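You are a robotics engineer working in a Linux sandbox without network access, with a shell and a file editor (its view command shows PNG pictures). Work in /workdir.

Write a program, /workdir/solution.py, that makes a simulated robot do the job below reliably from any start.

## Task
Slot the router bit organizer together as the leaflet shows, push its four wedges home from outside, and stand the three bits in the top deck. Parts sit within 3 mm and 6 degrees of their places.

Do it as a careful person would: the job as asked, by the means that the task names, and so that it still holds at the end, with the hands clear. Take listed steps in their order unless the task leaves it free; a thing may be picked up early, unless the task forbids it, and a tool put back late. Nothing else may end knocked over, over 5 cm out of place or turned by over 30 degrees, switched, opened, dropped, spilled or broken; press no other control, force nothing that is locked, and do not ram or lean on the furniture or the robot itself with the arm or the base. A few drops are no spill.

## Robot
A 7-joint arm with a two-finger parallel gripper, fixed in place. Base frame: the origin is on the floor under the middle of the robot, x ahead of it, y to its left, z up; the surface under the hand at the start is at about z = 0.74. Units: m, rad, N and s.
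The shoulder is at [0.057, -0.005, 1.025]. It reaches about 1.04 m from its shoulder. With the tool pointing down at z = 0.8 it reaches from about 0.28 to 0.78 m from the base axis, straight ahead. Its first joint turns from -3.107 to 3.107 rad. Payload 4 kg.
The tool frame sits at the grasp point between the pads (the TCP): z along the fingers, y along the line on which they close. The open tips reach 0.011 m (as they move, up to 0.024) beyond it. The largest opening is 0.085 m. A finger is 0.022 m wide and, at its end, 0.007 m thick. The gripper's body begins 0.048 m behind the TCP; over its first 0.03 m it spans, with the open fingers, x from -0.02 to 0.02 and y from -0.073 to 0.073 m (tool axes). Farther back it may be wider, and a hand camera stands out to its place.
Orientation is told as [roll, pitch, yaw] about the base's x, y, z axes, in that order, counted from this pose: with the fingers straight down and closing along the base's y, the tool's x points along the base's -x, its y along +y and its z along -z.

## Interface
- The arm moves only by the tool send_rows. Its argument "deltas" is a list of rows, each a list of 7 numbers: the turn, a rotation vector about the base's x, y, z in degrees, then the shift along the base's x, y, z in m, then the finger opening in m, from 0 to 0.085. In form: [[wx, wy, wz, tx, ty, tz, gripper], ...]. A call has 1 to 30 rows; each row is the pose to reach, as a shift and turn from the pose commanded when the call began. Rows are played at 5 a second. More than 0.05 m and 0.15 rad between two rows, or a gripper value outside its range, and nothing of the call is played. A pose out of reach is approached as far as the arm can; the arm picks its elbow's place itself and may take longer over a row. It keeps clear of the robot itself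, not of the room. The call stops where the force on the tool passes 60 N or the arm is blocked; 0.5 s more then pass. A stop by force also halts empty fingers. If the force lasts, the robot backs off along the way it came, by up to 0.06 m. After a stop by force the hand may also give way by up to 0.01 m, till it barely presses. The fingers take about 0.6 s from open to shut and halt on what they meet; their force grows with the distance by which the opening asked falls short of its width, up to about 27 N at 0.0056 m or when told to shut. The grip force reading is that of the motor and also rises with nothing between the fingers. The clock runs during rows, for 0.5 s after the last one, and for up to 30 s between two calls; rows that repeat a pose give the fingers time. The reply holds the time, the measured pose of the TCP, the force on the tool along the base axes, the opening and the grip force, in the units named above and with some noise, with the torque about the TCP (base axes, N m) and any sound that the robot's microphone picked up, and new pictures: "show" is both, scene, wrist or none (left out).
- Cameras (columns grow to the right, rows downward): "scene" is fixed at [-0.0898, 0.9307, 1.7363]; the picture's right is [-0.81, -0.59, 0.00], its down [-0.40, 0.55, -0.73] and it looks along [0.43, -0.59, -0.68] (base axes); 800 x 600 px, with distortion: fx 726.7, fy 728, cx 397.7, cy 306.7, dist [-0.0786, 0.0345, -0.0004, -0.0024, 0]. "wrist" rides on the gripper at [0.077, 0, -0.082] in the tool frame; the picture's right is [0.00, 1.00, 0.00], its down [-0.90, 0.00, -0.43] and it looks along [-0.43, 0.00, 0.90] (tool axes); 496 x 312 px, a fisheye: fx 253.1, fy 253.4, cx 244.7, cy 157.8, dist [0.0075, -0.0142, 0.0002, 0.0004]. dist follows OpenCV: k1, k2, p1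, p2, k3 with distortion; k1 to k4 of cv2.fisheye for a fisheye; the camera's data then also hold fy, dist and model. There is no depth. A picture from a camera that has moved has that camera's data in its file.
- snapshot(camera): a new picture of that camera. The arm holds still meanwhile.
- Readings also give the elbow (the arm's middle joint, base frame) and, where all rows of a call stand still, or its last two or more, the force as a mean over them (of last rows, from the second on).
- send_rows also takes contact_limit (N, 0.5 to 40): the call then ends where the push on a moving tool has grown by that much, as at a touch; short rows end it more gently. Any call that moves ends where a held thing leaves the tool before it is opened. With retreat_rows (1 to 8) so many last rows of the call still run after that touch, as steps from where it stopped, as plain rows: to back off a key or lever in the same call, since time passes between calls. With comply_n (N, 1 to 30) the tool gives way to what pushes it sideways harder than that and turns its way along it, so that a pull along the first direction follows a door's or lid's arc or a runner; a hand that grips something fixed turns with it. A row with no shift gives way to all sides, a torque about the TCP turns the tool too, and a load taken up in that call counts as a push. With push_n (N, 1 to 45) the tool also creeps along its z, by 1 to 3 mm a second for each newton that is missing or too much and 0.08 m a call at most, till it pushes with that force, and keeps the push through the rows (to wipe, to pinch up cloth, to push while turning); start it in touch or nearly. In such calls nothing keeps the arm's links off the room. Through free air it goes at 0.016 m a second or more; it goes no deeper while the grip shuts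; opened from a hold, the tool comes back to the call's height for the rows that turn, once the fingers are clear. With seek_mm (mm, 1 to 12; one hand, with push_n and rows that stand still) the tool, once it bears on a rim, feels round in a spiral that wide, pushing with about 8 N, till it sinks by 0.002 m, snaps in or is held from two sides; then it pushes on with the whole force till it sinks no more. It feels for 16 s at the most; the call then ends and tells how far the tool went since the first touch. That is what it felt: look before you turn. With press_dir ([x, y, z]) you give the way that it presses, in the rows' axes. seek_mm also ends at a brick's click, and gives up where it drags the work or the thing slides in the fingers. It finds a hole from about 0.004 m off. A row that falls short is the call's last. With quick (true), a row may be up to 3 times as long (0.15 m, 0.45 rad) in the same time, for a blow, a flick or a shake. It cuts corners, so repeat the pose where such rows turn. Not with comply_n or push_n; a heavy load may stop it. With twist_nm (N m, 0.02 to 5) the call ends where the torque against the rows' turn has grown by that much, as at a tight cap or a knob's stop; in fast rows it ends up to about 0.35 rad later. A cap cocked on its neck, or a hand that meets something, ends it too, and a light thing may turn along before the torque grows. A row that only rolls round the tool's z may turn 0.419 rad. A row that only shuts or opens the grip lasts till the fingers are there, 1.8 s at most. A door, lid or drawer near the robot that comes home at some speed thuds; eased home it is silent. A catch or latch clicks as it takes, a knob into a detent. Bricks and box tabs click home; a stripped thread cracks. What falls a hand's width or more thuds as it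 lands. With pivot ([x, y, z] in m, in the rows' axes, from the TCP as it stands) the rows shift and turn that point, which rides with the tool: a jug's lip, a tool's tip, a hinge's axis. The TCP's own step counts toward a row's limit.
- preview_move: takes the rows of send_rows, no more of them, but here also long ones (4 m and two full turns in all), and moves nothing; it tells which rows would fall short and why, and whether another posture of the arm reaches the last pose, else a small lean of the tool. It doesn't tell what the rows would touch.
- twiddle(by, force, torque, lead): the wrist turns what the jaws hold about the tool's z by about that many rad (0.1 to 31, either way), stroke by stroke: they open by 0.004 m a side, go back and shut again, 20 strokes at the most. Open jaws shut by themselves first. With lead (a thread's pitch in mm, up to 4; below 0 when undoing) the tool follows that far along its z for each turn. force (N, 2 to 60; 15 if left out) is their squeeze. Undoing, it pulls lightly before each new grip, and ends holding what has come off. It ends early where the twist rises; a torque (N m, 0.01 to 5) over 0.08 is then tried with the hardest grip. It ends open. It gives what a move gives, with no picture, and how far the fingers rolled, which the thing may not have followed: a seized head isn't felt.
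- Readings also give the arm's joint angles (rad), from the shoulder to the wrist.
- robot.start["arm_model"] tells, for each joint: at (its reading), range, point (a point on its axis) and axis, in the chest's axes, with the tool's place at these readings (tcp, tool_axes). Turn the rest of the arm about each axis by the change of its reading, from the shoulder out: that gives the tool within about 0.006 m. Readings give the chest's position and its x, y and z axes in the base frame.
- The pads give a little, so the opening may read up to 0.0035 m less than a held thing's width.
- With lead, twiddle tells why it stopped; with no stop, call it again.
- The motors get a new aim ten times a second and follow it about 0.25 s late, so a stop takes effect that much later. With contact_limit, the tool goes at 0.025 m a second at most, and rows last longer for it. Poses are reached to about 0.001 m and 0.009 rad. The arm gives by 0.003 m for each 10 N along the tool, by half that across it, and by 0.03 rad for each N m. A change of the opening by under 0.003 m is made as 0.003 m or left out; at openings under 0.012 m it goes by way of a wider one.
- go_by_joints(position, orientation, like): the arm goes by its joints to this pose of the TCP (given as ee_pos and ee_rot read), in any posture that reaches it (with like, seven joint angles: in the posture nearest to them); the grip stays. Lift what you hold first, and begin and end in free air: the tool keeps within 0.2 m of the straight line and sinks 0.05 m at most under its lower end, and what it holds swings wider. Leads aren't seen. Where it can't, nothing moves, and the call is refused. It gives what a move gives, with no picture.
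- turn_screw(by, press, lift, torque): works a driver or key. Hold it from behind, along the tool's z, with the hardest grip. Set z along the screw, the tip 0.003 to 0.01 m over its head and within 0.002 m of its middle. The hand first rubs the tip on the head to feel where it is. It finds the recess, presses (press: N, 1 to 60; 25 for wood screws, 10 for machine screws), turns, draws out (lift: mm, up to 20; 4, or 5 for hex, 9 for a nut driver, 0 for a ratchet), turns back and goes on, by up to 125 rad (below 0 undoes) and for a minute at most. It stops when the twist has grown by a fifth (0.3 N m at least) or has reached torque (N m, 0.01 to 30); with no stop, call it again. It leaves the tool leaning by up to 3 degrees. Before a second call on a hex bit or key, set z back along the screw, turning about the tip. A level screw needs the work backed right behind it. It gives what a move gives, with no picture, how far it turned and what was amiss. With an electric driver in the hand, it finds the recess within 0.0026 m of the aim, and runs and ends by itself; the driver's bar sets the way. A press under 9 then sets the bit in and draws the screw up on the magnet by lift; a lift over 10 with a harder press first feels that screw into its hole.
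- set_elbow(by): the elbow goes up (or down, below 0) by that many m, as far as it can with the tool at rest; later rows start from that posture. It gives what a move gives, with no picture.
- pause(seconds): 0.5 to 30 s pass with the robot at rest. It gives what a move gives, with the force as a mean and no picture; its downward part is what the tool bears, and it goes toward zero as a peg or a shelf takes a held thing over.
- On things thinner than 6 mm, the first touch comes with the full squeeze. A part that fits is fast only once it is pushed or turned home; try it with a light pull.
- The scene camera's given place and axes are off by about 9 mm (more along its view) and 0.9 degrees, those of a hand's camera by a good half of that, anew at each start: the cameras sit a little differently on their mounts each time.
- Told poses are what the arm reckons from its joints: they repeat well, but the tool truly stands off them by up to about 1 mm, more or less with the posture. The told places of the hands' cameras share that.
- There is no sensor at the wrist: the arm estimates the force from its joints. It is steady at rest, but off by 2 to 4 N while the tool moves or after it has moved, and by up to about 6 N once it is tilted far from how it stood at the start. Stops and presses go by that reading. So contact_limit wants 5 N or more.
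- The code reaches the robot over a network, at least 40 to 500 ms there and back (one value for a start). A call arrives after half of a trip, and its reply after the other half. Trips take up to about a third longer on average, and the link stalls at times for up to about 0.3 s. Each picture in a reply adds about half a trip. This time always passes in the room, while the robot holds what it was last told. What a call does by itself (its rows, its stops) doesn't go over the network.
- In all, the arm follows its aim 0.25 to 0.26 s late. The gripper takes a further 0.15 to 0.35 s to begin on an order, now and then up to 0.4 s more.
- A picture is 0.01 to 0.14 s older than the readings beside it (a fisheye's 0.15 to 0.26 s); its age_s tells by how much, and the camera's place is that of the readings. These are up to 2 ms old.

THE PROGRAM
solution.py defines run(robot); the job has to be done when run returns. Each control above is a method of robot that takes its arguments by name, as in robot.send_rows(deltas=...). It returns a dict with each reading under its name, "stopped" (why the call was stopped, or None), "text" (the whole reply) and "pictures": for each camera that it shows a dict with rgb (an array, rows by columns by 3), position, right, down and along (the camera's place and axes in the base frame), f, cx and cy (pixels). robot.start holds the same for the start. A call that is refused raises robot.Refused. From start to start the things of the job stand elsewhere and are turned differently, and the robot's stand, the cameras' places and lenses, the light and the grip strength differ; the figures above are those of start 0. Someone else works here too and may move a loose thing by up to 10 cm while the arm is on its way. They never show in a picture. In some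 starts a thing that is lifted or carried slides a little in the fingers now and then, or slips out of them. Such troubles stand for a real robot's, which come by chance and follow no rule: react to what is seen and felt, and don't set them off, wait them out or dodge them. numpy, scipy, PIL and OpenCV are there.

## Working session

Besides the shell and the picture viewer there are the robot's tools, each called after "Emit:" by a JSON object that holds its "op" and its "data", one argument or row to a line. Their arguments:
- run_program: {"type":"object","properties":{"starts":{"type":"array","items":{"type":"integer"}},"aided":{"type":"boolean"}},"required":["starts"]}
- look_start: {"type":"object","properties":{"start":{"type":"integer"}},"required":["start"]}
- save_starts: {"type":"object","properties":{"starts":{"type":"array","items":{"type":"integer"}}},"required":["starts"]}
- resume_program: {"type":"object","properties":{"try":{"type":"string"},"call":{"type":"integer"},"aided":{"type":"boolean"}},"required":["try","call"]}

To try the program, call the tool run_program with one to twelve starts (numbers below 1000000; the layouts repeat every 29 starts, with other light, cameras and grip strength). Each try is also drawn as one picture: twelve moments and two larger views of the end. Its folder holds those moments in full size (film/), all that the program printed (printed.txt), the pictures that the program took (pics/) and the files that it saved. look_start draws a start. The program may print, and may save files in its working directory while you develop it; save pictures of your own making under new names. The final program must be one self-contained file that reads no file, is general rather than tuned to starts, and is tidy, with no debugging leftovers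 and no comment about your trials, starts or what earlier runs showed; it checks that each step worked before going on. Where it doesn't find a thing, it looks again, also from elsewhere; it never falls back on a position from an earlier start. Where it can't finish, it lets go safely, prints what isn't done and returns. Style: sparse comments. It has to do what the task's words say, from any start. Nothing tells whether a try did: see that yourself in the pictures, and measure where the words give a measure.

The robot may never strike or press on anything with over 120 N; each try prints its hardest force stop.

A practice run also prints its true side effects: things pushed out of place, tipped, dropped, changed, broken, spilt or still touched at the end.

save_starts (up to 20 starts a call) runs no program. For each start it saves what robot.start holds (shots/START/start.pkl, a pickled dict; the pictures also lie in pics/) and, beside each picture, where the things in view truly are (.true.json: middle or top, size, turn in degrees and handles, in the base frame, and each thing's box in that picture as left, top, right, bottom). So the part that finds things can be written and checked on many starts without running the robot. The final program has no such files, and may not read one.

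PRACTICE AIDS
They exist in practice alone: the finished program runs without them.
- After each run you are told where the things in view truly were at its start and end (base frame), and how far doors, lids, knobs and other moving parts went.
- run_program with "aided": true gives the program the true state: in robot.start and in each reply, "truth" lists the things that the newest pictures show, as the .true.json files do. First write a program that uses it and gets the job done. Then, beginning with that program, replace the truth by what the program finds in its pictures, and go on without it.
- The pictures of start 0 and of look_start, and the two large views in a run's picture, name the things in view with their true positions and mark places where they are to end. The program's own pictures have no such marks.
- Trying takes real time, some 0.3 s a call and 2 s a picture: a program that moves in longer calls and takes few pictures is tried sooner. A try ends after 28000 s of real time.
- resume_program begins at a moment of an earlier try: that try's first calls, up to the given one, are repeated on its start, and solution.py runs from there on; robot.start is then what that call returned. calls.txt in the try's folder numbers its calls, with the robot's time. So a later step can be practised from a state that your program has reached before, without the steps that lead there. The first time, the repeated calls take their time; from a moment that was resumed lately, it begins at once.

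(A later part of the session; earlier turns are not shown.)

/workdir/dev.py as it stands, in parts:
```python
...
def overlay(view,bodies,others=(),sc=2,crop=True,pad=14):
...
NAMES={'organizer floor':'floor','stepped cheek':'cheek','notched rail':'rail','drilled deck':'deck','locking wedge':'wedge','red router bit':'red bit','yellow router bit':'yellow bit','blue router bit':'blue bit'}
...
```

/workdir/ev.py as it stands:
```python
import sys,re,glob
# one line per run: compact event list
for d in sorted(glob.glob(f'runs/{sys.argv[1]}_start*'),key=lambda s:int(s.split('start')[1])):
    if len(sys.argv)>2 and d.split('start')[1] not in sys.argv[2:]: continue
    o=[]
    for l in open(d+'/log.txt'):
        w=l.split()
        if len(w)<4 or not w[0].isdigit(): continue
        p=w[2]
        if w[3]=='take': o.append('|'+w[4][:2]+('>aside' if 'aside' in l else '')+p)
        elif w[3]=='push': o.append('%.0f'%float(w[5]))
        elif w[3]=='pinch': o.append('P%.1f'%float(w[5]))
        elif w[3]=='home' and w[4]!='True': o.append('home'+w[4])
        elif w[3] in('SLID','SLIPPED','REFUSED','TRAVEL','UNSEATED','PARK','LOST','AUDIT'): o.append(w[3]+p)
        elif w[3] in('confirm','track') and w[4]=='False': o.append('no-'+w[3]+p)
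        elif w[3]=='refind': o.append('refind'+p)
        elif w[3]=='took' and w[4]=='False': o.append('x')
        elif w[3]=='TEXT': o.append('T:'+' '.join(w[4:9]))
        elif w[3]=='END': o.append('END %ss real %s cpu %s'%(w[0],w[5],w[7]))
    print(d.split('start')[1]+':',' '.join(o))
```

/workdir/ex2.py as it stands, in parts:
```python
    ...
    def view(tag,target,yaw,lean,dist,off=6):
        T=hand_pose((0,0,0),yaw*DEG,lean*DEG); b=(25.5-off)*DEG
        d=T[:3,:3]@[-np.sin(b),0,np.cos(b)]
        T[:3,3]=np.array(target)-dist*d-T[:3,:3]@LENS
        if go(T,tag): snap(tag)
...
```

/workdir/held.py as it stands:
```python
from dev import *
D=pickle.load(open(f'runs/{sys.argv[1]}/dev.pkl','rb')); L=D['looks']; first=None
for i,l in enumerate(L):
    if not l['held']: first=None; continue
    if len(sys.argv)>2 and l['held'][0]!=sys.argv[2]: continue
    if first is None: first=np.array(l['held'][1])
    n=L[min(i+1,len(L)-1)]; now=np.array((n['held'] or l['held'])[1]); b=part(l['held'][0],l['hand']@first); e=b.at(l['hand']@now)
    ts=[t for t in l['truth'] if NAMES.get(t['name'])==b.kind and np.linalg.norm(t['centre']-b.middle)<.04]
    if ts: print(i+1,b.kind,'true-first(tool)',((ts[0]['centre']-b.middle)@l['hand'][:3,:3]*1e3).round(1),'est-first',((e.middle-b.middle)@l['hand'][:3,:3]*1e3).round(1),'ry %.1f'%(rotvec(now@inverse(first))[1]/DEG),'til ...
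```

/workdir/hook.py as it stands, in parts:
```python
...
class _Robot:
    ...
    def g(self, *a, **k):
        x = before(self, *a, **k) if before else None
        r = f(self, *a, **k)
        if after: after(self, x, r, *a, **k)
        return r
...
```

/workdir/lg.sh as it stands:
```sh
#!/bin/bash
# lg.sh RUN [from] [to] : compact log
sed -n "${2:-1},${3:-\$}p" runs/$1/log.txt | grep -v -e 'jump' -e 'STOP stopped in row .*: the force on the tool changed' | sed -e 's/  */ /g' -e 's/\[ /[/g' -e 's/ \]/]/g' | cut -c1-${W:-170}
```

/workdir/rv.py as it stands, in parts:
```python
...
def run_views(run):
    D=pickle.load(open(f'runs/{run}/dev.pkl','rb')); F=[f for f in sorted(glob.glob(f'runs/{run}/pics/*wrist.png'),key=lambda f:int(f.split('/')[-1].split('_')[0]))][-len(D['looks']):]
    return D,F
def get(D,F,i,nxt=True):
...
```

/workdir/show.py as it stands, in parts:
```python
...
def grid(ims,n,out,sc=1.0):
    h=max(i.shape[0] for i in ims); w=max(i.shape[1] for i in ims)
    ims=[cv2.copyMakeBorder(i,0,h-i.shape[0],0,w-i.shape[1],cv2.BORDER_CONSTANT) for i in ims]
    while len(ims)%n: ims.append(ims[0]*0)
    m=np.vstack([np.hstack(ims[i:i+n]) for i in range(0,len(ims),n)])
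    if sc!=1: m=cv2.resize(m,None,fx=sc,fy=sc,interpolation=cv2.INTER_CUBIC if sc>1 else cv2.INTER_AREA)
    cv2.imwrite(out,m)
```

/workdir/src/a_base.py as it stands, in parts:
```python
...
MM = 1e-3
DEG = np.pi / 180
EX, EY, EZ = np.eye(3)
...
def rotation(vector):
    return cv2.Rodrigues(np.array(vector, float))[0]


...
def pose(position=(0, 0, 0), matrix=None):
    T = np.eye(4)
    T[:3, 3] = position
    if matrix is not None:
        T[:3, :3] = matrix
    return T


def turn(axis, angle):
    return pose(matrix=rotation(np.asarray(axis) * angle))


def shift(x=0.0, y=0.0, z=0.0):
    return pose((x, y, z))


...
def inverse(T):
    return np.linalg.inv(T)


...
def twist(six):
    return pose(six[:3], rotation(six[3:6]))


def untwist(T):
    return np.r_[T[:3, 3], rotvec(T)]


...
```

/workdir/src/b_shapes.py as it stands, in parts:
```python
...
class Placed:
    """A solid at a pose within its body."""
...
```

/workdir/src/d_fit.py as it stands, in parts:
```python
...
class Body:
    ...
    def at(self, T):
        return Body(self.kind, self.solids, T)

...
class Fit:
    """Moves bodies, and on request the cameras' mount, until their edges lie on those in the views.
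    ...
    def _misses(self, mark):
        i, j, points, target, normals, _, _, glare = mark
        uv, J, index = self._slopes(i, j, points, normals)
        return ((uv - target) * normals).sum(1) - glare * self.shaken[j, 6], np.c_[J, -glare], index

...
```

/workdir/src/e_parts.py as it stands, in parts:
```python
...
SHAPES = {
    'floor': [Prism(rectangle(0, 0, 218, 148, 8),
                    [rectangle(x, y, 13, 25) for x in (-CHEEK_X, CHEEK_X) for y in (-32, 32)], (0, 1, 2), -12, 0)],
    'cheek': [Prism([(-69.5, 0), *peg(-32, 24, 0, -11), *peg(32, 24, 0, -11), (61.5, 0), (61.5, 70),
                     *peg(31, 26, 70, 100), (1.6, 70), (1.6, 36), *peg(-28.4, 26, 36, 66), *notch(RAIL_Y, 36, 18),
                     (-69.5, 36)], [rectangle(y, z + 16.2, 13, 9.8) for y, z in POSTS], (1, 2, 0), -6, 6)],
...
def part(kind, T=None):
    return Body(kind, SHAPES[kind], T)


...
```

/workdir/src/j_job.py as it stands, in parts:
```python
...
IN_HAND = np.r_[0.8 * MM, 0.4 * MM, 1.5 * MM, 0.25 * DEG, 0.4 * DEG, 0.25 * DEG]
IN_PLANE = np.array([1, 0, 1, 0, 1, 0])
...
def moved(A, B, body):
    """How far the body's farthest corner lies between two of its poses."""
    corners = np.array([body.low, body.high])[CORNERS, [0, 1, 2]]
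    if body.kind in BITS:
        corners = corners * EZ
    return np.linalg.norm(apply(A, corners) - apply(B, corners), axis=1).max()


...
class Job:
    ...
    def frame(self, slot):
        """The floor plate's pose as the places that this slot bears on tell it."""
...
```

```bash
cd /workdir; ls runs/013_start0; python ev.py 013
```

```text
calls.txt
dev.pkl
film
film.png
log.txt
pics
printed.txt
solution.py
0: |chp9 2 |chp16 1 |rap23 0 |dep30 -0 |dep37 22 -0 |wep44 12 P29.6 |wep52 SLIDp57 12 P29.6 |wep60 no-confirmp63 x |wep63 no-confirmp66 x |wep66 no-confirmp69 x |wep69 no-confirmp72 x |wep72 no-confirmp75 x |wep75 no-confirmp78 x |wep78 no-confirmp81 x |wep81 no-confirmp84 x |wep84 13 P29.6 |wep92 12 P29.6 |rep100 no-confirmp102 refindp105 x |blp105 2 |yep112 2 |re>asidep119 |re>asidep124 |rep129 0 END 784s real 948 cpu 67
3: |chp9 -0 |chp16 1 |rap23 0 |dep30 -0 |dep37 0 |wep44 12 P29.5 |wep52 12 P29.5 |wep60 12 P29.5 |wep68 12 P29.5 |yep76 2 |blp83 2 |rep90 1 END 609s real 792 cpu 54
4: |chp9 1 |chp16 1 |rap23 SLIDp29 14 14 13 13 SLIDp30 30 30 30 30 SLIDp32 1 |dep34 -1 |dep41 0 |wep48 SLIDp54 12 P29.7 |wep56 12 P29.7 |wep64 SLIDp70 12 P29.7 |wep72 12 P29.7 |rep80 1 |blp87 1 |yep94 SLIDp100 -0 END 606s real 847 cpu 58
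6: |chp9 1 |chp16 1 |rap23 17 14 -0 |dep30 0 |dep37 -0 |wep44 SLIDp50 12 P29.6 |wep52 SLIDp58 13 P29.6 |wep60 no-confirmp63 x |wep63 no-confirmp66 x |wep66 12 P29.6 |wep74 SLIDp80 14 P29.6 |blp82 2 |yep89 2 |rep96 1 END 625s real 834 cpu 61
7: |chp9 1 |chp16 2 |rap23 SLIDp28 2 |dep30 0 |dep37 1 |wep44 no-confirmp45 refindp48 x |wep48 SLIDp54 SLIDp55 SLIDp56 12 T:heard: thud P12.0 homeFalse |wep58 12 P29.6 |wep66 no-confirmp69 x |wep69 12 P29.6 |we>asidep77 |wep82 12 P29.6 |yep90 2 |blp97 SLIDp103 2 |rep104 0 END 669s real 845 cpu 61
11: |chp9 1 |chp16 SLIPPEDp20 refindp29 END 166s real 234 cpu 32
12: |chp9 SLIPPEDp13 refindp22 |chp22 1 END 150s real 282 cpu 37
14: |chp9 END 106s real 255 cpu 36
15: |chp9 1 |chp16 1 |rap23 -0 |dep30 1 |dep37 -0 |wep44 SLIDp49 13 P29.7 |wep52 12 P29.7 |wep60 12 P29.7 |wep68 14 P29.7 |yep76 2 |rep83 1 |bl>asidep90 no-confirmp91 refindp94 x |bl>asidep94 no-confirmp96 REFUSEDp104 refindp105 x |blp105 x |bl>asidep108 no-confirmp109 refindp112 x |bl>asidep112 |bl>asidep117 |blp122 x |bl>asidep125 no-confirmp126 refindp129 x |blp129 x |blp132 no-confirmp133 refindp136 x END 872s real 1015 cpu 72
16: |chp9 1 |chp16 -0 |rap23 0 |dep30 x |dep32 no-confirmp33 refindp36 x |dep36 no-confirmp39 x |dep39 0 |dep46 -0 |wep53 SLIDp59 12 P29.6 |wep61 SLIDp67 13 P29.6 |wep69 no-confirmp72 x |wep72 12 P29.6 |wep80 no-confirmp83 x |wep83 12 P29.6 |blp91 1 |rep98 1 |yep105 2 END 765s real 889 cpu 52
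17: |chp9 1 |chp16 1 |rap23 0 |dep30 SLIDp35 SLIDp36 -0 |dep37 SLIDp42 1 |wep44 SLIDp49 12 P29.7 |wep52 12 P29.7 |we>asidep60 SLIDp65 |wep65 no-confirmp68 x |wep68 12 P29.7 |we>asidep76 no-confirmp78 refindp81 x |we>asidep81 no-confirmp84 x |we>asidep84 |wep89 12 P29.7 |blp97 2 |rep104 2 |yep111 no-confirmp112 refindp115 x END 712s real 847 cpu 66
25: |chp9 2 |chp16 1 |rap23 SLIDp29 7 7 7 5 |dep30 20 19 17 0 |dep37 1 |wep44 no-confirmp47 x |wep47 SLIDp52 12 P29.6 |wep55 12 P29.6 |wep63 12 P29.6 |wep71 12 P29.6 |blp79 1 |yep86 0 |re>asidep93 SLIDp98 |rep98 SLIPPEDp103 refindp112 END 698s real 927 cpu 67
```

```bash
cd /workdir; ./lg.sh 013_start7 | awk '$3>="p48" && $3<="p58" && length($3)==3' | cut -c1-150; python held.py 013_start7 wedge | head -7;  python rv.py 013_start7 "[50,51,53,54,55,56]" 3 1
```

```text
273 c136 p48 refind wedge None [444. 420. 751.] [-0. -0. 1.]
273 c136 p48 took False opening 84.8
273 c136 p48 FILL 6 ['lower wedge of the left cheek', 'lower wedge of the right cheek']
273 c136 p48 take wedge [444. 420. 751.] cost 0.1 lean 0 open 30/24 seat [17.5 0. 27.] -> lower wedge of the left cheek
285 c140 p49 conf s [0.63 0.71] F [-1.2 -0.6 -0.5]
285 c140 p49 confirm True [0.37 0.34 0.06 0.08 -0.02 -0.43] z 741.3
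288 c142 p50 conf s [0.82 0.77 0.79] F [-1.2 -0.6 -0.7]
288 c142 p50 confirm True [0.6 -0.12 -0.43 -0.44 -0.69 0.26] z 740.7
294 c146 p51 conf s [0.64 0.77 0.58 0.8] F [-0.3 -1.6 0.5]
294 c146 p51 confirm True [0.29 0.19 0.1 0.16 0.36 -0.18] z 740.9
297 c148 p52 inhand d [-0.51 0.05 0.62 -0.07 -0.01 0.17] s [0.65] F [-0.3 -1.6 0.4]
299 c149 p52 took True opening 11.6
304 c151 p53 inhand d [-0.43 0.32 1.63 -0.04 0.01 0.07] s [0.3 0.33 0.23 0.03 0.07] F [-1. 0.1 -0.4]
304 c151 p53 trk s [0.67 0.62] F [-1. 0.1 -0.4]
304 c151 p53 track True [0.72 -0.77 0.32 -0.15 -0.05 -0.02] [0.16 0.03 0.02 0.01 0.01 0.06] [0.66]
307 c153 p54 inhand d [-0.16 0.37 10.55 -0.06 0.03 0.11] s [0.29 0.42 0.42 0.52 0.55] F [0.4 -0.7 1.3]
307 c153 p54 SLID F [0.4 -0.7 1.3]
307 c153 p54 trk s [0.77 0.69] F [0.4 -0.7 1.3]
307 c153 p54 track True [-0.32 -0.12 -0.14 0.09 0.08 0.03] [0.08 0.05 -0.06 0.01 0.03 0.14] [0.68]
308 c155 p55 inhand d [0.4 0.56 8.09 -0.01 0.07 0.01] s [0.2 0.36 0.26 0.39 0.29] F [0. -0.7 0.1]
308 c155 p55 SLID F [0. -0.7 0.1]
308 c155 p55 trk s [0.75 0.67] F [0. -0.7 0.1]
308 c155 p55 track True [0.09 -0.28 -0.12 -0.07 -0.04 -0.06] [0.11 0.02 -0.07 0.01 0.06 0.18] [0.64]
310 c157 p56 inhand d [0.54 0.43 2.75 -0.07 0.07 0.02] s [0.14 0.37 0.32 0.19 0.35] F [-0.7 -0.9 -0.8]
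310 c157 p56 SLID F [-0.7 -0.9 -0.8]
310 c157 p56 trk s [0.73 0.67] F [-0.7 -0.9 -0.8]
310 c157 p56 track True [0.07 0.2 -0.07 -0.01 -0.06 -0.05] [0.14 0.03 -0.11 0.01 0.11 -0.01] [0.65]
313 c158 p56 push short 11.56 off [-11.56 0.31 0.97] rot [0.01 0.15 -0.09] F [-1.6 -1.2 -0.8]
314 c159 p56 TEXT heard: thud
325 c164 p57 trk s [0.73 0.65] F [-0.8 -0.4 -0.9]
325 c164 p57 track True [0.02 0.69 -0.01 0.1 -0.02 -0.02] [0.04 0.14 0.04 -0.01 -0.01 0.13] [0.72]
335 c170 p57 pinch opening 12.0 F [0.1 1.4 0.7]
339 c172 p57 home False F [-1. -0.8 -2.]
339 c173 p58 trk s [0.4 0.65] F [-1. -0.8 -2.]
339 c173 p58 track True [-3.91 -0.15 -0.05 -0.04 0.09 -0.37] [-0.02 -0.13 0.04 0. 0. -0.01] [0.27]
339 c173 p58 FILL 7 ['lower wedge of the right cheek']
339 c173 p58 take wedge [410. 245. 750.] cost 0.7 lean 4 open 30/24 seat [17.5 0. 27.] -> lower wedge of the right cheek
52 wedge true-first(tool) [-0.1  0.2 -0.7] est-first [-0.   0.1 -0. ] ry -0.0 tilt 0 h 20
53 wedge true-first(tool) [ 0.4  0.4 -1.1] est-first [-0.   0.1 -0. ] ry -0.0 tilt 0 h 20
54 wedge true-first(tool) [ 0.2  0.3 -0.4] est-first [0.4 0.1 9.9] ry 0.0 tilt 0 h 21
55 wedge true-first(tool) [ 1.1  0.4 -0.5] est-first [ 1.3  0.1 17.4] ry 0.1 tilt 0 h 21
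56 wedge true-first(tool) [ 0.3  0.2 -0.7] est-first [ 1.3  0.1 17.4] ry 0.1 tilt 0 h 20
62 wedge true-first(tool) [0.7 0.2 1.4] est-first [ 0.  -0.1 -0. ] ry -0.0 tilt 5 h 22
63 wedge true-first(tool) [0.1 0.4 0.8] est-first [ 0.  -0.1 -0. ] ry -0.0 tilt 1 h 21
```

View /workdir/v/a.jpg

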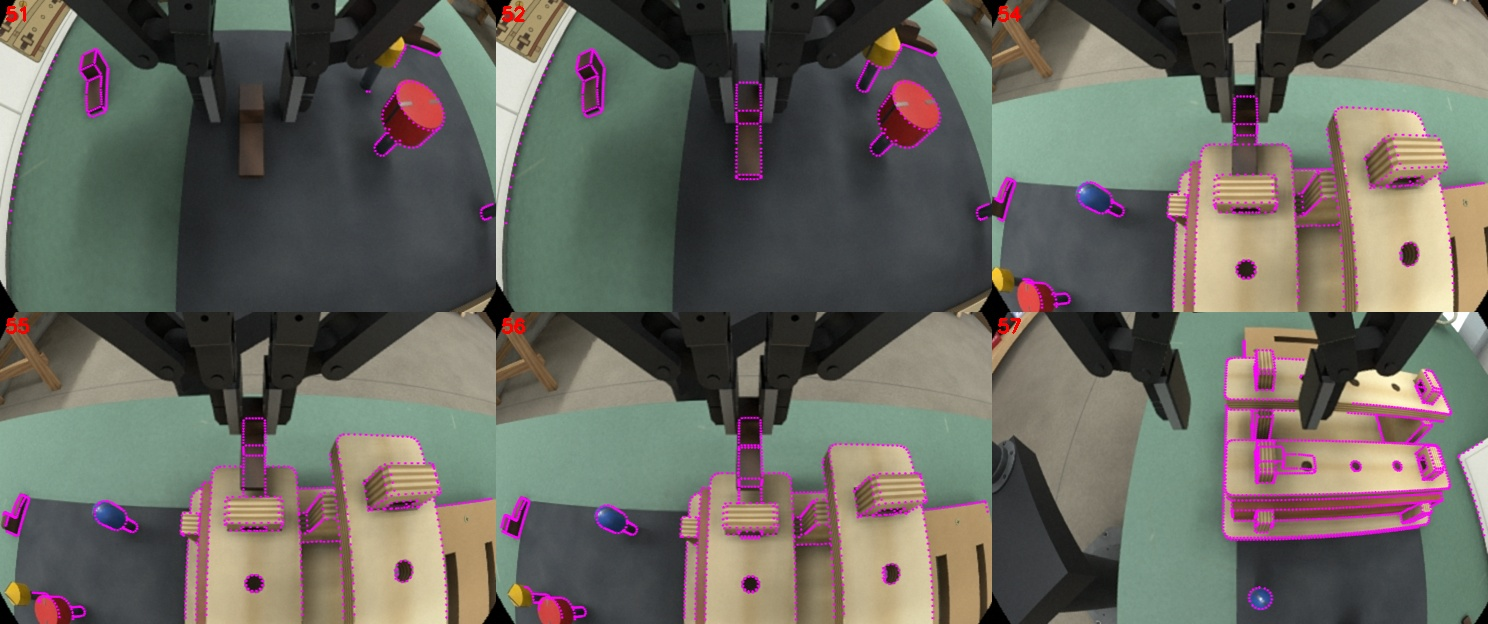

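```bash
cd /workdir; cat > hb.py <<'E'
from rv import *
def episodes(runs):
    """each hold: kind, first seat, [(idx, true offset in tool mm)]"""
    for r in runs:
        D,F=run_views(r); L=D['looks']; ep=None
        for i,l in enumerate(L):
            if not l['held']:
                if ep: yield ep
                ep=None; continue
            if ep is None: ep=dict(run=r,kind=l['held'][0],seat=np.array(l['held'][1]),D=D,F=F,looks=[])
            b=part(ep['kind'],l['hand']@ep['seat']); n=L[min(i+1,len(L)-1)]; e=b.at(l['hand']@np.array((n['held'] or l['held'])[1]))
            ts=sorted([t for t in l['truth'] if NAMES.get(t['name'])==b.kind and np.linalg.norm(t['centre']-b.middle)<.04],key=lambda t:np.linalg.norm(t['centre']-b.middle))
            ep['looks'].append((i,(ts[0]['centre']-b.middle)@l['hand'][:3,:3]*1e3 if ts else np.full(3,np.nan),(e.middle-b.middle)@l['hand'][:3,:3]*1e3))
        if ep: yield ep
RUNS=lambda pat:[r[5:] for r in sorted(glob.glob(f'runs/{pat}_start*'))]
if __name__=='__main__':
    for ep in episodes(RUNS(sys.argv[1])):
        t=np.array([l[1] for l in ep['looks']]); e=np.array([l[2] for l in ep['looks']]); t=t-t[0]
        if np.nanmax(np.abs(t))>2.2 or np.abs(e).max()>1.4: print(ep['run'][4:],ep['kind'],'p%d'%(ep['looks'][0][0]+1),'true',' '.join('%.0f,%.0f'%(a[0],a[2]) for a in t[1:]),'| est',' '.join('%.0f,%.0f'%(a[0],a[2]) for a in e[1:]))
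E
python hb.py 013
```

```text
start0 wedge p56 true 1,-0 0,1 | est 0,2 0,2
start14 cheek p13 true 2,26 2,24 2,24 2,24 2,24 2,25 2,25 2,24 2,25 | est -0,-0 -0,-0 -0,-0 -0,-0 -0,-0 -0,-0 -0,-0 -0,-0 -0,-0
start15 wedge p48 true -0,-0 0,-0 | est 2,-2 2,-2
start15 wedge p72 true 0,3 0,3 | est -0,-0 -0,-0
start17 deck p34 true 0,4 0,4 | est 0,3 0,3
start17 deck p41 true 0,5 -0,5 | est -0,5 -0,5
start17 wedge p48 true -0,-0 -0,-0 | est 0,2 0,2
start25 wedge p51 true 0,-0 0,-0 | est 2,-2 2,-2
start25 red bit p102 true -0,2 | est -0,-0
start4 rail p27 true 0,1 0,-0 -1,2 -1,2 -1,-1 -0,-0 | est 0,-0 1,-1 -1,-4 -1,-4 -0,-2 -0,-2
start7 rail p27 true -0,0 0,-0 | est 0,-1 0,-1
start7 wedge p52 true 1,-0 0,0 1,0 0,-0 | est -0,-0 0,10 1,17 1,17
```

```bash
cd /workdir; ./lg.sh 013_start4 | awk '$3>="p27" && $3<="p34" && length($3)==3' | grep -v -e trk -e conf | cut -c1-130; ./lg.sh 013_start25 | awk '$3>="p27" && $3<="p30" && length($3)==3' | grep -v -e trk -e conf | cut -c1-130; python held.py 013_start4 rail;  ./lg.sh 013_start14 | grep -v -e trk -e conf | sed -n 3,12p | cut -c1-130; python rv.py 013_start14 "[12,13,14]" 3 1
```

```text
130 c68 p27 inhand d [-0.26 0.06 0.64 0.01 0.07 0.08] s [1.01] F [1.4 1.7 1.]
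132 c69 p27 took True opening 11.9
138 c71 p28 inhand d [-0. 0.29 -0.03 0.09 0.04 0.15] s [0.93 0.83 0.58 0.1 0.2] F [1. 1.8 -0.9]
138 c71 p28 track True [-0.11 0.47 0.06 -0.11 0.09 -0.03] [0.11 0.07 0. 0.03 -0.02 -0.01] [-0.17 0.13 0.02 0.05 -0.01 0.09] [0.7 0
140 c73 p29 inhand d [0.9 0.24 -0.41 0.03 0.07 0.2] s [0.92 0.82 0.75 0.19 0.2] F [0. 2.2 -0.5]
140 c73 p29 SLID F [0. 2.2 -0.5]
140 c73 p29 track True [-1.01 0.22 0.19 0.02 -0.01 -0.07] [0.12 0.01 0.02 0.05 0.01 0.04] [-0.11 0.31 0.02 -0. 0. 0.03] [0.74 0.48
151 c75 p29 push short 14.1 off [0.8 0.13 14.1] rot [-0.04 0.02 0.15] F [1.8 -0.7 -0.6]
160 c77 p29 push short 13.86 off [0.62 0.54 13.86] rot [-0.04 0.14 0.21] F [2.4 -0.7 0.6]
168 c79 p29 push short 13.46 off [0.38 0.07 13.46] rot [-0.04 0.14 0.15] F [3.3 -0.6 1.7]
176 c81 p29 push short 13.46 off [0.25 -0.55 13.46] rot [-0.04 0.14 0.15] F [2.7 0.1 2.5]
177 c83 p30 inhand d [-0.18 0.13 0.88 -0.12 -5.97 0.35] s [0.39 0.22 0.29 0.14 0.33 0.47 0.07 0.21 0.37] F [-0.5 1.6 -0.3]
177 c83 p30 SLID F [-0.5 1.6 -0.3]
177 c83 p30 track True [-0.04 -0.67 -0.19 -0.12 -0.18 -0.07] [0.04 -0.04 -0.01 0.06 0.02 -0.12] [-0.06 -0.04 0.03 -0.01 -0. -0.03]
179 c85 p31 inhand d [-0.28 -0.05 0.79 -0.15 -0.03 0.39] s [0.5 0.39 0.22 0.22 0.2 0.04 0.35 0.11 0.27] F [2.6 1.1 -1.4]
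179 c85 p31 track True [0.08 -0.28 0.14 0.01 0.04 0.02] [0.07 0.16 0.06 0.02 0.03 -0.13] [-0.12 -0.64 -0.06 0.03 -0.01 -0.07] [0.7
186 c86 p31 push short 30.29 off [-0.21 0.37 30.29] rot [-0.03 0.02 -0.03] F [1.3 1.4 -1.5]
194 c88 p31 push short 30.16 off [-0.28 0.67 30.16] rot [-0.03 -0.03 -0.03] F [1.6 0.3 -1.]
202 c90 p31 push short 30.4 off [-1.23 0.46 30.4] rot [-0.03 -0.15 -0.03] F [1.4 1.7 0.7]
210 c92 p31 push short 30.4 off [-1.43 0.43 30.4] rot [-0.03 -0.15 -0.03] F [2.1 0.1 0.4]
211 c94 p32 inhand d [-1.72 0.03 -0.76 -0.02 6.27 0.24] s [0.53 0.48 0.53 0.2 0.5 0.22 0.44 0.52 0.58] F [1.6 1.7 -0.2]
211 c94 p32 SLID F [1.6 1.7 -0.2]
211 c94 p32 track True [0.4 0.09 -0.09 0.07 -0. 0.12] [0.06 0.07 0.03 0.02 0.02 -0.09] [0.07 0.06 0.04 -0.02 0. 0.02] [0.75 0.62]
213 c96 p33 inhand d [-0.21 0.1 0.93 0.02 0.3 0.18] s [0.92 0.79 0.57 0.21 0.19 0.09 0.52 0.56 0.33] F [1.9 2. -1.3]
213 c96 p33 track True [-0.17 0.27 0.11 0.04 0.04 -0.13] [0.05 0.09 0.05 0.03 0.01 -0.03] [0.05 0.06 0.01 -0.01 0. -0.06] [0.79 0.
226 c98 p33 push short 0.55 off [-0.39 -0.47 0.55] rot [0.08 -0.35 -0.05] F [1. -0.3 6.3]
229 c101 p34 track True [0.09 -0.24 0.03 -0.08 -0.06 -0.2] [0.14 0.03 0.04 0.05 -0.02 -0.05] [1.]
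229 c101 p34 FILL 3 ['lower deck']
229 c101 p34 take deck [506. 160. 746.] cost 0.3 lean 1 open 64/58 seat [0. 0. 24.3] -> lower deck
141 c72 p27 inhand d [0.56 0.18 -0.11 -0.13 0.09 -0.01] s [0.9] F [-0.8 -0.5 3.5]
143 c73 p27 took True opening 12.0
150 c75 p28 inhand d [0.02 0.07 0.58 -0.1 -0.18 -0.08] s [0.12 0.02 0.02 0.02 0.] F [1.6 0.8 2.6]
150 c75 p28 track True [0.45 -0.56 -0. 0.02 -0.1 -0.02] [0. -0.53 0.01 0.02 -0. 0.01] [0.15 0.01 0.06 0.01 -0.09 0.02] [0.14 0.78]
152 c77 p29 inhand d [1.11 0.08 1.28 -0.07 0.41 -0.26] s [0.99 0.02 0.02 0.02 0.63] F [-0.2 -1. 2.3]
152 c77 p29 SLID F [-0.2 -1. 2.3]
152 c77 p29 track True [-0.28 0.17 0.16 0.1 0.06 0.04] [0.11 -0.99 0.02 -0.01 -0. -0.04] [0.09 0.31 0.06 0.01 -0.11 0.01] [0.72 0.
164 c79 p29 push short 6.65 off [0.82 -0.08 6.65] rot [-0.06 -0.2 0.16] F [0.1 -0.3 5.7]
172 c81 p29 push short 6.55 off [-0. 0.41 6.55] rot [-0. -0.2 0.05] F [0.4 -0.3 5.]
180 c83 p29 push short 6.65 off [0.81 -0.2 6.65] rot [-0. -0.2 0.05] F [1.1 0.5 2.5]
188 c85 p29 push short 5.18 off [1.57 -0.5 5.18] rot [-0. 0.37 0.05] F [-0.3 -2.3 0.6]
191 c88 p30 track True [-1.06 -0.44 -0.22 -0.32 -0.08 0.35] [-0.02 -0.29 0.06 -0. 0.05 0.28] [0.99]
191 c88 p30 FILL 3 ['lower deck']
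191 c88 p30 take deck [511. 206. 746.] cost 0.3 lean 1 open 64/58 seat [0. 0. 24.3] -> lower deck
27 rail true-first(tool) [ 0.1 -0.4 -0.4] est-first [ 0.  0. -0.] ry 0.0 tilt 0 h 35
28 rail true-first(tool) [0.1 0.5 0.2] est-first [ 0.  0. -0.] ry 0.0 tilt 0 h 35
29 rail true-first(tool) [ 0.2 -0.4 -0.8] est-first [ 1.2  0.  -1.1] ry 0.0 tilt 0 h 36
30 rail true-first(tool) [-0.7  0.3  1.3] est-first [-1.1  0.  -3.5] ry -6.0 tilt 6 h 54
31 rail true-first(tool) [-0.4 -0.   1.1] est-first [-1.1  0.  -3.5] ry -6.0 tilt 11 h 74
32 rail true-first(tool) [-1.1 -0.2 -1. ] est-first [-0.1  0.  -2.2] ry 0.2 tilt 7 h 58
33 rail true-first(tool) [-0.2 -0.3 -0.7] est-first [-0.1  0.  -2.2] ry 0.2 tilt 1 h 38
38 c20 p9 take cheek [175. 592. 798.] cost 0.0 lean 0 open 30/24 seat [0. 8. 70.5] -> left cheek
82 c30 p13 inhand d [0.34 0.34 0.25 -0.05 0.24 0.1] s [0.7] F [-0.9 -0.4 0.5]
84 c31 p13 took True opening 11.9
88 c33 p14 inhand d [-0.81 0.2 2.18 -0.14 -0.14 0.27] s [0.29 0.21 0.25 0.15 0.04] F [-0.9 2.2 0.2]
88 c33 p14 track True [-0.04 -0.01 0.14 0.05 0.06 0.04] [0.96]
90 c35 p15 inhand d [-0.89 0.15 1.01 -0.07 -0.08 0.34] s [0.18 0.12 0.01 0.09 0.04] F [-1.6 0.6 -2.1]
90 c35 p15 track True [0.08 -0.03 0.11 -0.13 -0. -0.05] [0.93]
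92 c37 p16 inhand d [-1. 0.13 1.48 -0.13 -0.12 0.35] s [0.26 0.12 0.04 0.1 0.04] F [-1.2 0.3 -1.1]
92 c37 p16 track True [0. -0.08 -0.06 0.09 -0.02 -0.03] [0.92]
94 c39 p17 inhand d [-0.79 0.16 1.22 -0.06 -0.12 0.32] s [0.22 0.13 0.01 0.12 0.04] F [-1.6 0.8 -0.3]
```

View /workdir/v/a.jpg

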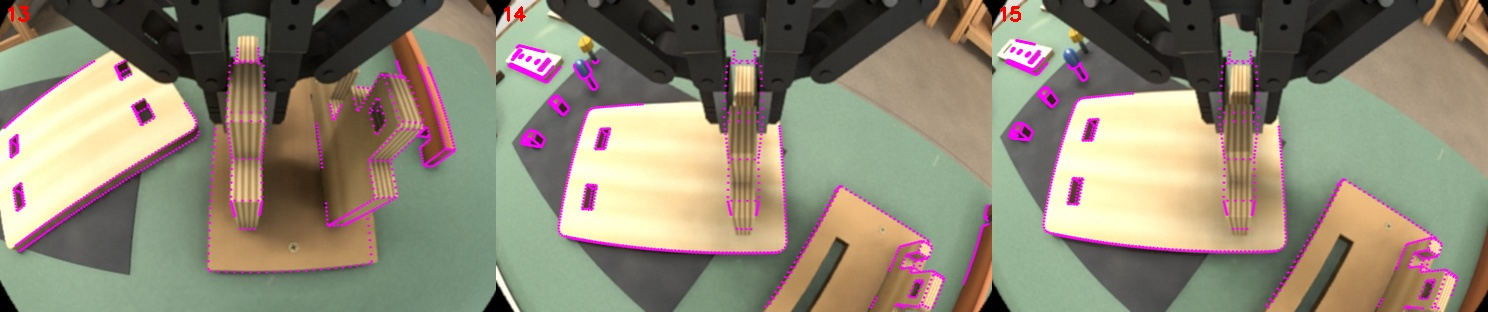

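```bash
cd /workdir; python - <<'E'
from rv import *
D,F=run_views('013_start25')
for i in (27,28,29,30,34,36):
    print(i+1,[(t['centre'],t['tilt'],t['foot_top_z']) for t in D['looks'][i]['truth'] if 'rail' in t['name']])
E
python rv.py 013_start25 "[27,28,29]" 3 1.1
```

```text
28 [([0.326, 0.432, 0.838], 1, [0.82, 0.857])]
29 [([0.326, 0.432, 0.81], 1, [0.792, 0.829])]
30 [([0.325, 0.431, 0.772], 0, [0.754, 0.79])]
31 [([0.325, 0.431, 0.772], 0, [0.754, 0.79])]
35 [([0.325, 0.431, 0.772], 0, [0.754, 0.79])]
37 [([0.324, 0.429, 0.772], 0, [0.754, 0.79])]
```

View /workdir/v/a.jpg

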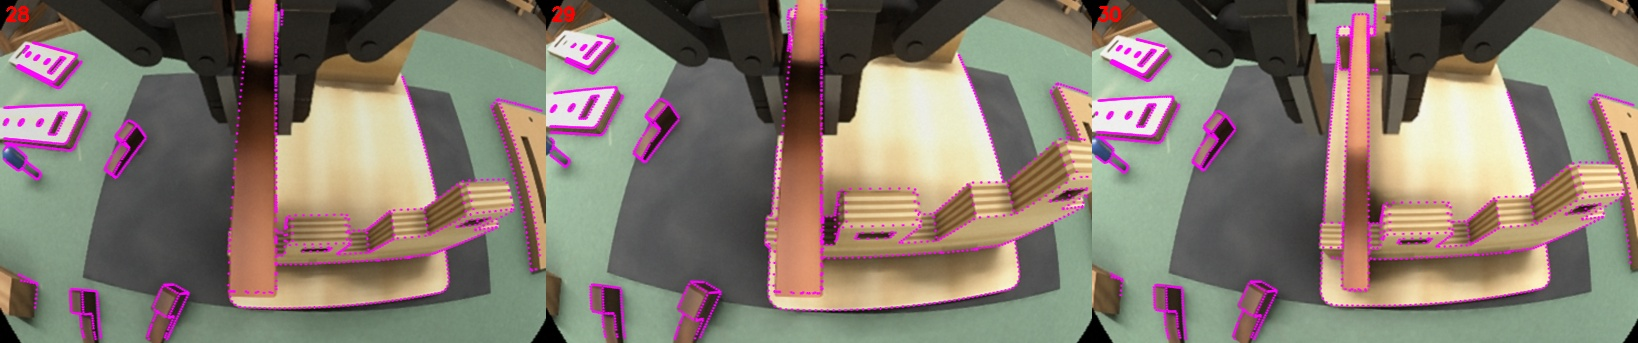

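```bash
cd /workdir; cat > hb2.py <<'E'
from hb import *
import collections
def closeness(fit):
    if not fit.marks: return 0
    mk=fit.marks[0]; n=mk[4]; g=np.exp(-(fit._misses(mk)[0]/.8)**2)*np.clip(mk[6]/5,0,1)
    sh=np.linalg.solve(n.T@n+np.eye(2),(n*g[:,None]).T@n); return np.trace(sh)/2
def fit_in(kind,view,seat,frame,spreads,reaches=(4,2.5,1.5)):
    b=Body(kind,[Placed(s,inverse(frame)@seat) for s in SHAPES[kind]],view.hand@frame)
    f=Fit([b],[spreads],[view],reaches=reaches)
    return closeness(f),inverse(view.hand)@b.pose@inverse(frame)
def estimate(kind,view,seeming,pushed):
    up=view.hand[2,:3]; frame=pose((0,0,.012),rotation(EY*np.arctan2(-up[0],-up[2])))
    big=kind in('cheek','rail','deck')
    starts=[(np.eye(4),IN0,.06)]+[(shift(z=s*MM),SL,0) for s in range(3,31 if big else 16,3)]
    if pushed: starts+=[(turn(EY,a*DEG),RO,0) for a in np.arange(-12,12.1,2)]
    T=[]
    for S,sp,bonus in starts:
        C=frame@S@inverse(frame); s,c=fit_in(kind,view,C@seeming,frame,sp); T.append((s+bonus,c@C))
    return max(T,key=lambda t:t[0]),T[0][0]
IN0=np.r_[.4*MM,.4*MM,.5*MM,.25*DEG,.4*DEG,.25*DEG]; SL=np.r_[.4*MM,.4*MM,1.5*MM,.25*DEG,.4*DEG,.25*DEG]; RO=np.r_[.5*MM,.4*MM,.5*MM,.25*DEG,1*DEG,.25*DEG]
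if __name__=='__main__':
  R=collections.defaultdict(list)
  for ep in episodes(RUNS('013')):
    k=ep['kind']
    if k not in sys.argv[1].split(',') and not('bit' in k and 'bit' in sys.argv[1]): continue
    i0,t0,_=ep['looks'][0]; v0=get(ep['D'],ep['F'],i0)[0]
    s0,c=fit_in(k,v0,ep['seat'],np.eye(4),IN_HAND); seeming=c@ep['seat']; b=part(k)
    for i,t,_ in ep['looks'][1:3]:
        if not np.abs(t-t0).max()<1.6: continue
        v=get(ep['D'],ep['F'],i)[0]; up=v.hand[2,:3]; fr=pose((0,0,.012),rotation(EY*np.arctan2(-up[0],-up[2])))
        for name,S,p in [('none',np.eye(4),0),('s4',shift(z=-4*MM),0),('s11',shift(z=-11*MM),0)]+([('none+',np.eye(4),1),('r3',turn(EY,3.3*DEG),1),('r-7',turn(EY,-7*DEG),1)] if b.radius>.05 and i==ep['looks'][2][0] else []):
            A=fr@S@inverse(fr)@seeming; (s,C),sn=estimate(k,v,A,p); C=twist(untwist(C)*IN_PLANE)
            R[k[-5:] if 'bit' not in k else 'bit',name].append((moved(C@A,seeming,b)*1e3,s))
  for k,v in sorted(R.items()):
    v=np.array(v); print(k,len(v),'med %.1f'%np.median(v[:,0]),'worst',np.sort(v[:,0])[::-1][:6].round(1),'score min %.2f med %.2f'%(v[:,1].min(),np.median(v[:,1])))
E
(OMP_NUM_THREADS=1 python hb2.py rail,deck,wedge > o1.txt &  OMP_NUM_THREADS=1 python hb2.py cheek,bit > o2.txt; wait); cat o1.txt o2.txt
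```

```text
('deck', 'none') 32 med 0.4 worst [0.8 0.7 0.6 0.6 0.6 0.6] score min 0.68 med 0.79
('deck', 'none+') 16 med 0.4 worst [0.8 0.6 0.6 0.6 0.6 0.6] score min 0.68 med 0.79
('deck', 'r-7') 16 med 0.6 worst [1.1 1.  0.9 0.7 0.7 0.6] score min 0.62 med 0.74
('deck', 'r3') 16 med 0.5 worst [1.  0.9 0.9 0.7 0.7 0.7] score min 0.62 med 0.74
('deck', 's11') 32 med 0.5 worst [0.9 0.8 0.8 0.7 0.7 0.7] score min 0.62 med 0.74
('deck', 's4') 32 med 0.4 worst [1.6 1.4 0.9 0.8 0.7 0.6] score min 0.62 med 0.74
('rail', 'none') 18 med 0.4 worst [2.2 1.2 1.  0.8 0.6 0.5] score min 0.64 med 0.82
('rail', 'none+') 9 med 0.5 worst [1.2 1.  0.6 0.5 0.5 0.4] score min 0.64 med 0.82
('rail', 'r-7') 9 med 1.4 worst [2.7 1.9 1.4 1.4 1.4 0.8] score min 0.59 med 0.77
('rail', 'r3') 9 med 1.9 worst [7.4 7.  6.9 2.6 1.9 1. ] score min 0.58 med 0.78
('rail', 's11') 18 med 1.4 worst [3.1 2.5 2.1 2.  2.  2. ] score min 0.62 med 0.77
('rail', 's4') 18 med 1.7 worst [3.9 3.9 3.7 3.5 3.4 2.8] score min 0.68 med 0.78
('wedge', 'none') 72 med 0.3 worst [10.6 10.   4.9  2.5  2.1  2. ] score min 0.38 med 0.55
('wedge', 's11') 72 med 1.0 worst [11.9 11.6 11.4 11.4 11.3 11.1] score min 0.39 med 0.53
('wedge', 's4') 72 med 1.3 worst [10.2  5.4  4.7  4.5  4.5  4.3] score min 0.41 med 0.53
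('bit', 'none') 53 med 0.3 worst [1.4 0.8 0.6 0.6 0.6 0.6] score min 0.52 med 0.75
('bit', 's11') 53 med 0.5 worst [2.6 1.6 1.3 1.2 1.1 1.1] score min 0.50 med 0.70
('bit', 's4') 53 med 0.5 worst [3.2 2.8 1.8 1.8 1.6 1.3] score min 0.50 med 0.69
('cheek', 'none') 40 med 0.5 worst [1.  0.9 0.8 0.8 0.8 0.7] score min 0.60 med 0.74
('cheek', 'none+') 20 med 0.5 worst [3.3 1.  0.9 0.7 0.7 0.6] score min 0.61 med 0.73
('cheek', 'r-7') 20 med 0.5 worst [3.5 1.2 1.  1.  0.8 0.7] score min 0.57 med 0.68
('cheek', 'r3') 20 med 0.5 worst [3.4 1.6 1.2 0.9 0.7 0.6] score min 0.57 med 0.69
('cheek', 's11') 40 med 0.6 worst [1.7 1.2 1.2 1.  1.  0.9] score min 0.55 med 0.69
('cheek', 's4') 40 med 0.5 worst [4.7 4.7 1.6 1.1 1.  0.9] score min 0.56 med 0.69
```

```bash
cd /workdir; for r in runs/013_start*; do grep -B1 'confirm False' $r/log.txt | grep 'conf s' | awk -v r=${r##*start} '{printf "%s:%s ", r,$3; for(i=6;i<=NF&&$i!="F";i++) printf "%s ",$i; printf "; "}'; done; echo; python rv.py 013_start0 "[62,99,100,101]" 4 .9
```

```text
0:p63 [0.72 0.58 0.2 0.88] ; 0:p66 [0.69 0.9 0.2 0.87] ; 0:p69 [0.6 0.87 0.23 0.86] ; 0:p72 [0.67 0.84 0.2 0.86] ; 0:p75 [0.61 0.84 0.2 0.85] ; 0:p78 [0.7 0.9 0.2 0.87] ; 0:p81 [0.68 0.81 0.2 0.85] ; 0:p84 [0.65 0.74 0.2 0.86] ; 0:p102 [0.87 0. 0.01] ; 15:p91 [0.2 0.67] ; 15:p96 [0.44 0.33 0.75] ; 15:p109 [0.41 0.2 ] ; 15:p126 [0.06 0.12] ; 15:p133 [0.09 0.06] ; 16:p33 [0.02 0.02] ; 16:p39 [0.75 0.9 0.69 0.36] ; 16:p72 [0.81 0.9 0.2 0.94] ; 16:p83 [0.97 0.97 0.23 0.8 ] ; 17:p68 [0.84 0.9 0.2 0.9 ] ; 17:p78 [0.91 0. 0.01] ; 17:p84 [0.75 0.57 0.57 0.4 ] ; 17:p112 [0.01 0.02] ; 25:p47 [0.71 0.97 0.21 0.85] ; 6:p63 [0.75 0.74 0.2 0.88] ; 6:p66 [0.87 0.84 0.2 0.89] ; 7:p45 [0.4 0.63] ; 7:p69 [0.79 0.97 0.2 0.83] ; 
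```

View /workdir/v/a.jpg

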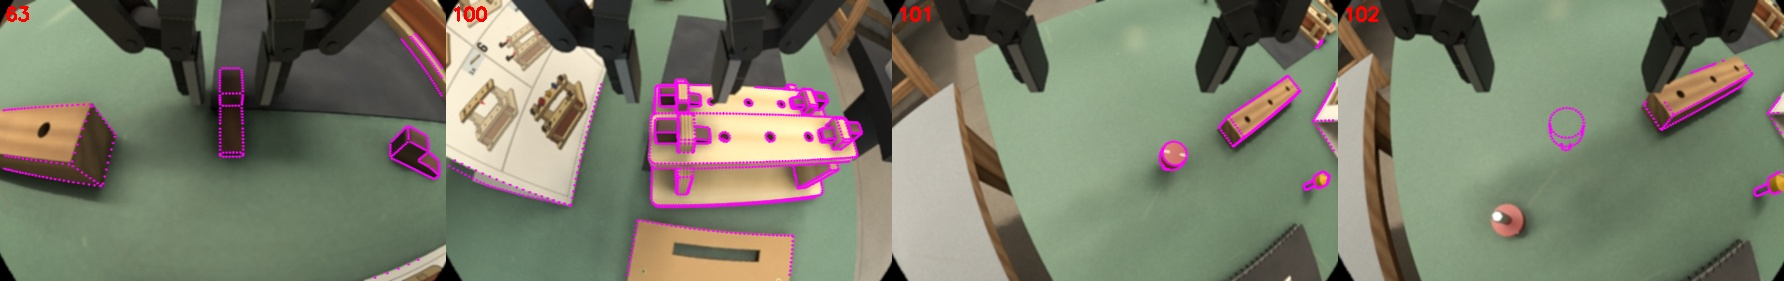

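```bash
cd /workdir; cat > dr.py <<'E'
from rv import *
CASES=[('012_start5',13),('012_start10',20),('013_start11',20),('013_start12',13)]
if __name__=='__main__':
  ims=[]
  for r,p in CASES:
    D,F=run_views(r)
    print(r,[(t['centre'],t['tilt'],t['foot_top_z']) for t in D['looks'][p+1]['truth'] if 'cheek' in t['name']],np.array(D['looks'][p]['loose'][-1][1])[:3,3])
    for i in range(p,p+3):
        v,a,b,c,d=get(D,F,i); ims.append(overlay(v,a+c,sc=1,crop=False))
  grid(ims,3,'v/a.jpg')
E
python dr.py
```

```text
012_start5 [([0.493, 0.128, 0.76], 90, [0.754, 0.766]), ([0.441, 0.405, 0.798], 0, [0.743, 0.854])] [0.5154 0.1138 0.7969]
012_start10 [([0.279, 0.453, 0.799], 0, [0.743, 0.854]), ([0.128, 0.713, 0.76], 90, [0.754, 0.766])] [0.1809 0.686  0.8496]
013_start11 [([0.465, 0.14, 0.799], 0, [0.743, 0.854]), ([0.667, 0.275, 0.746], 90, [0.74, 0.752])] [0.4983 0.4001 0.911 ]
013_start12 [([0.493, 0.296, 0.798], 0, [0.743, 0.854]), ([0.491, 0.355, 0.798], 0, [0.743, 0.854])] [0.4958 0.2958 0.7797]
```

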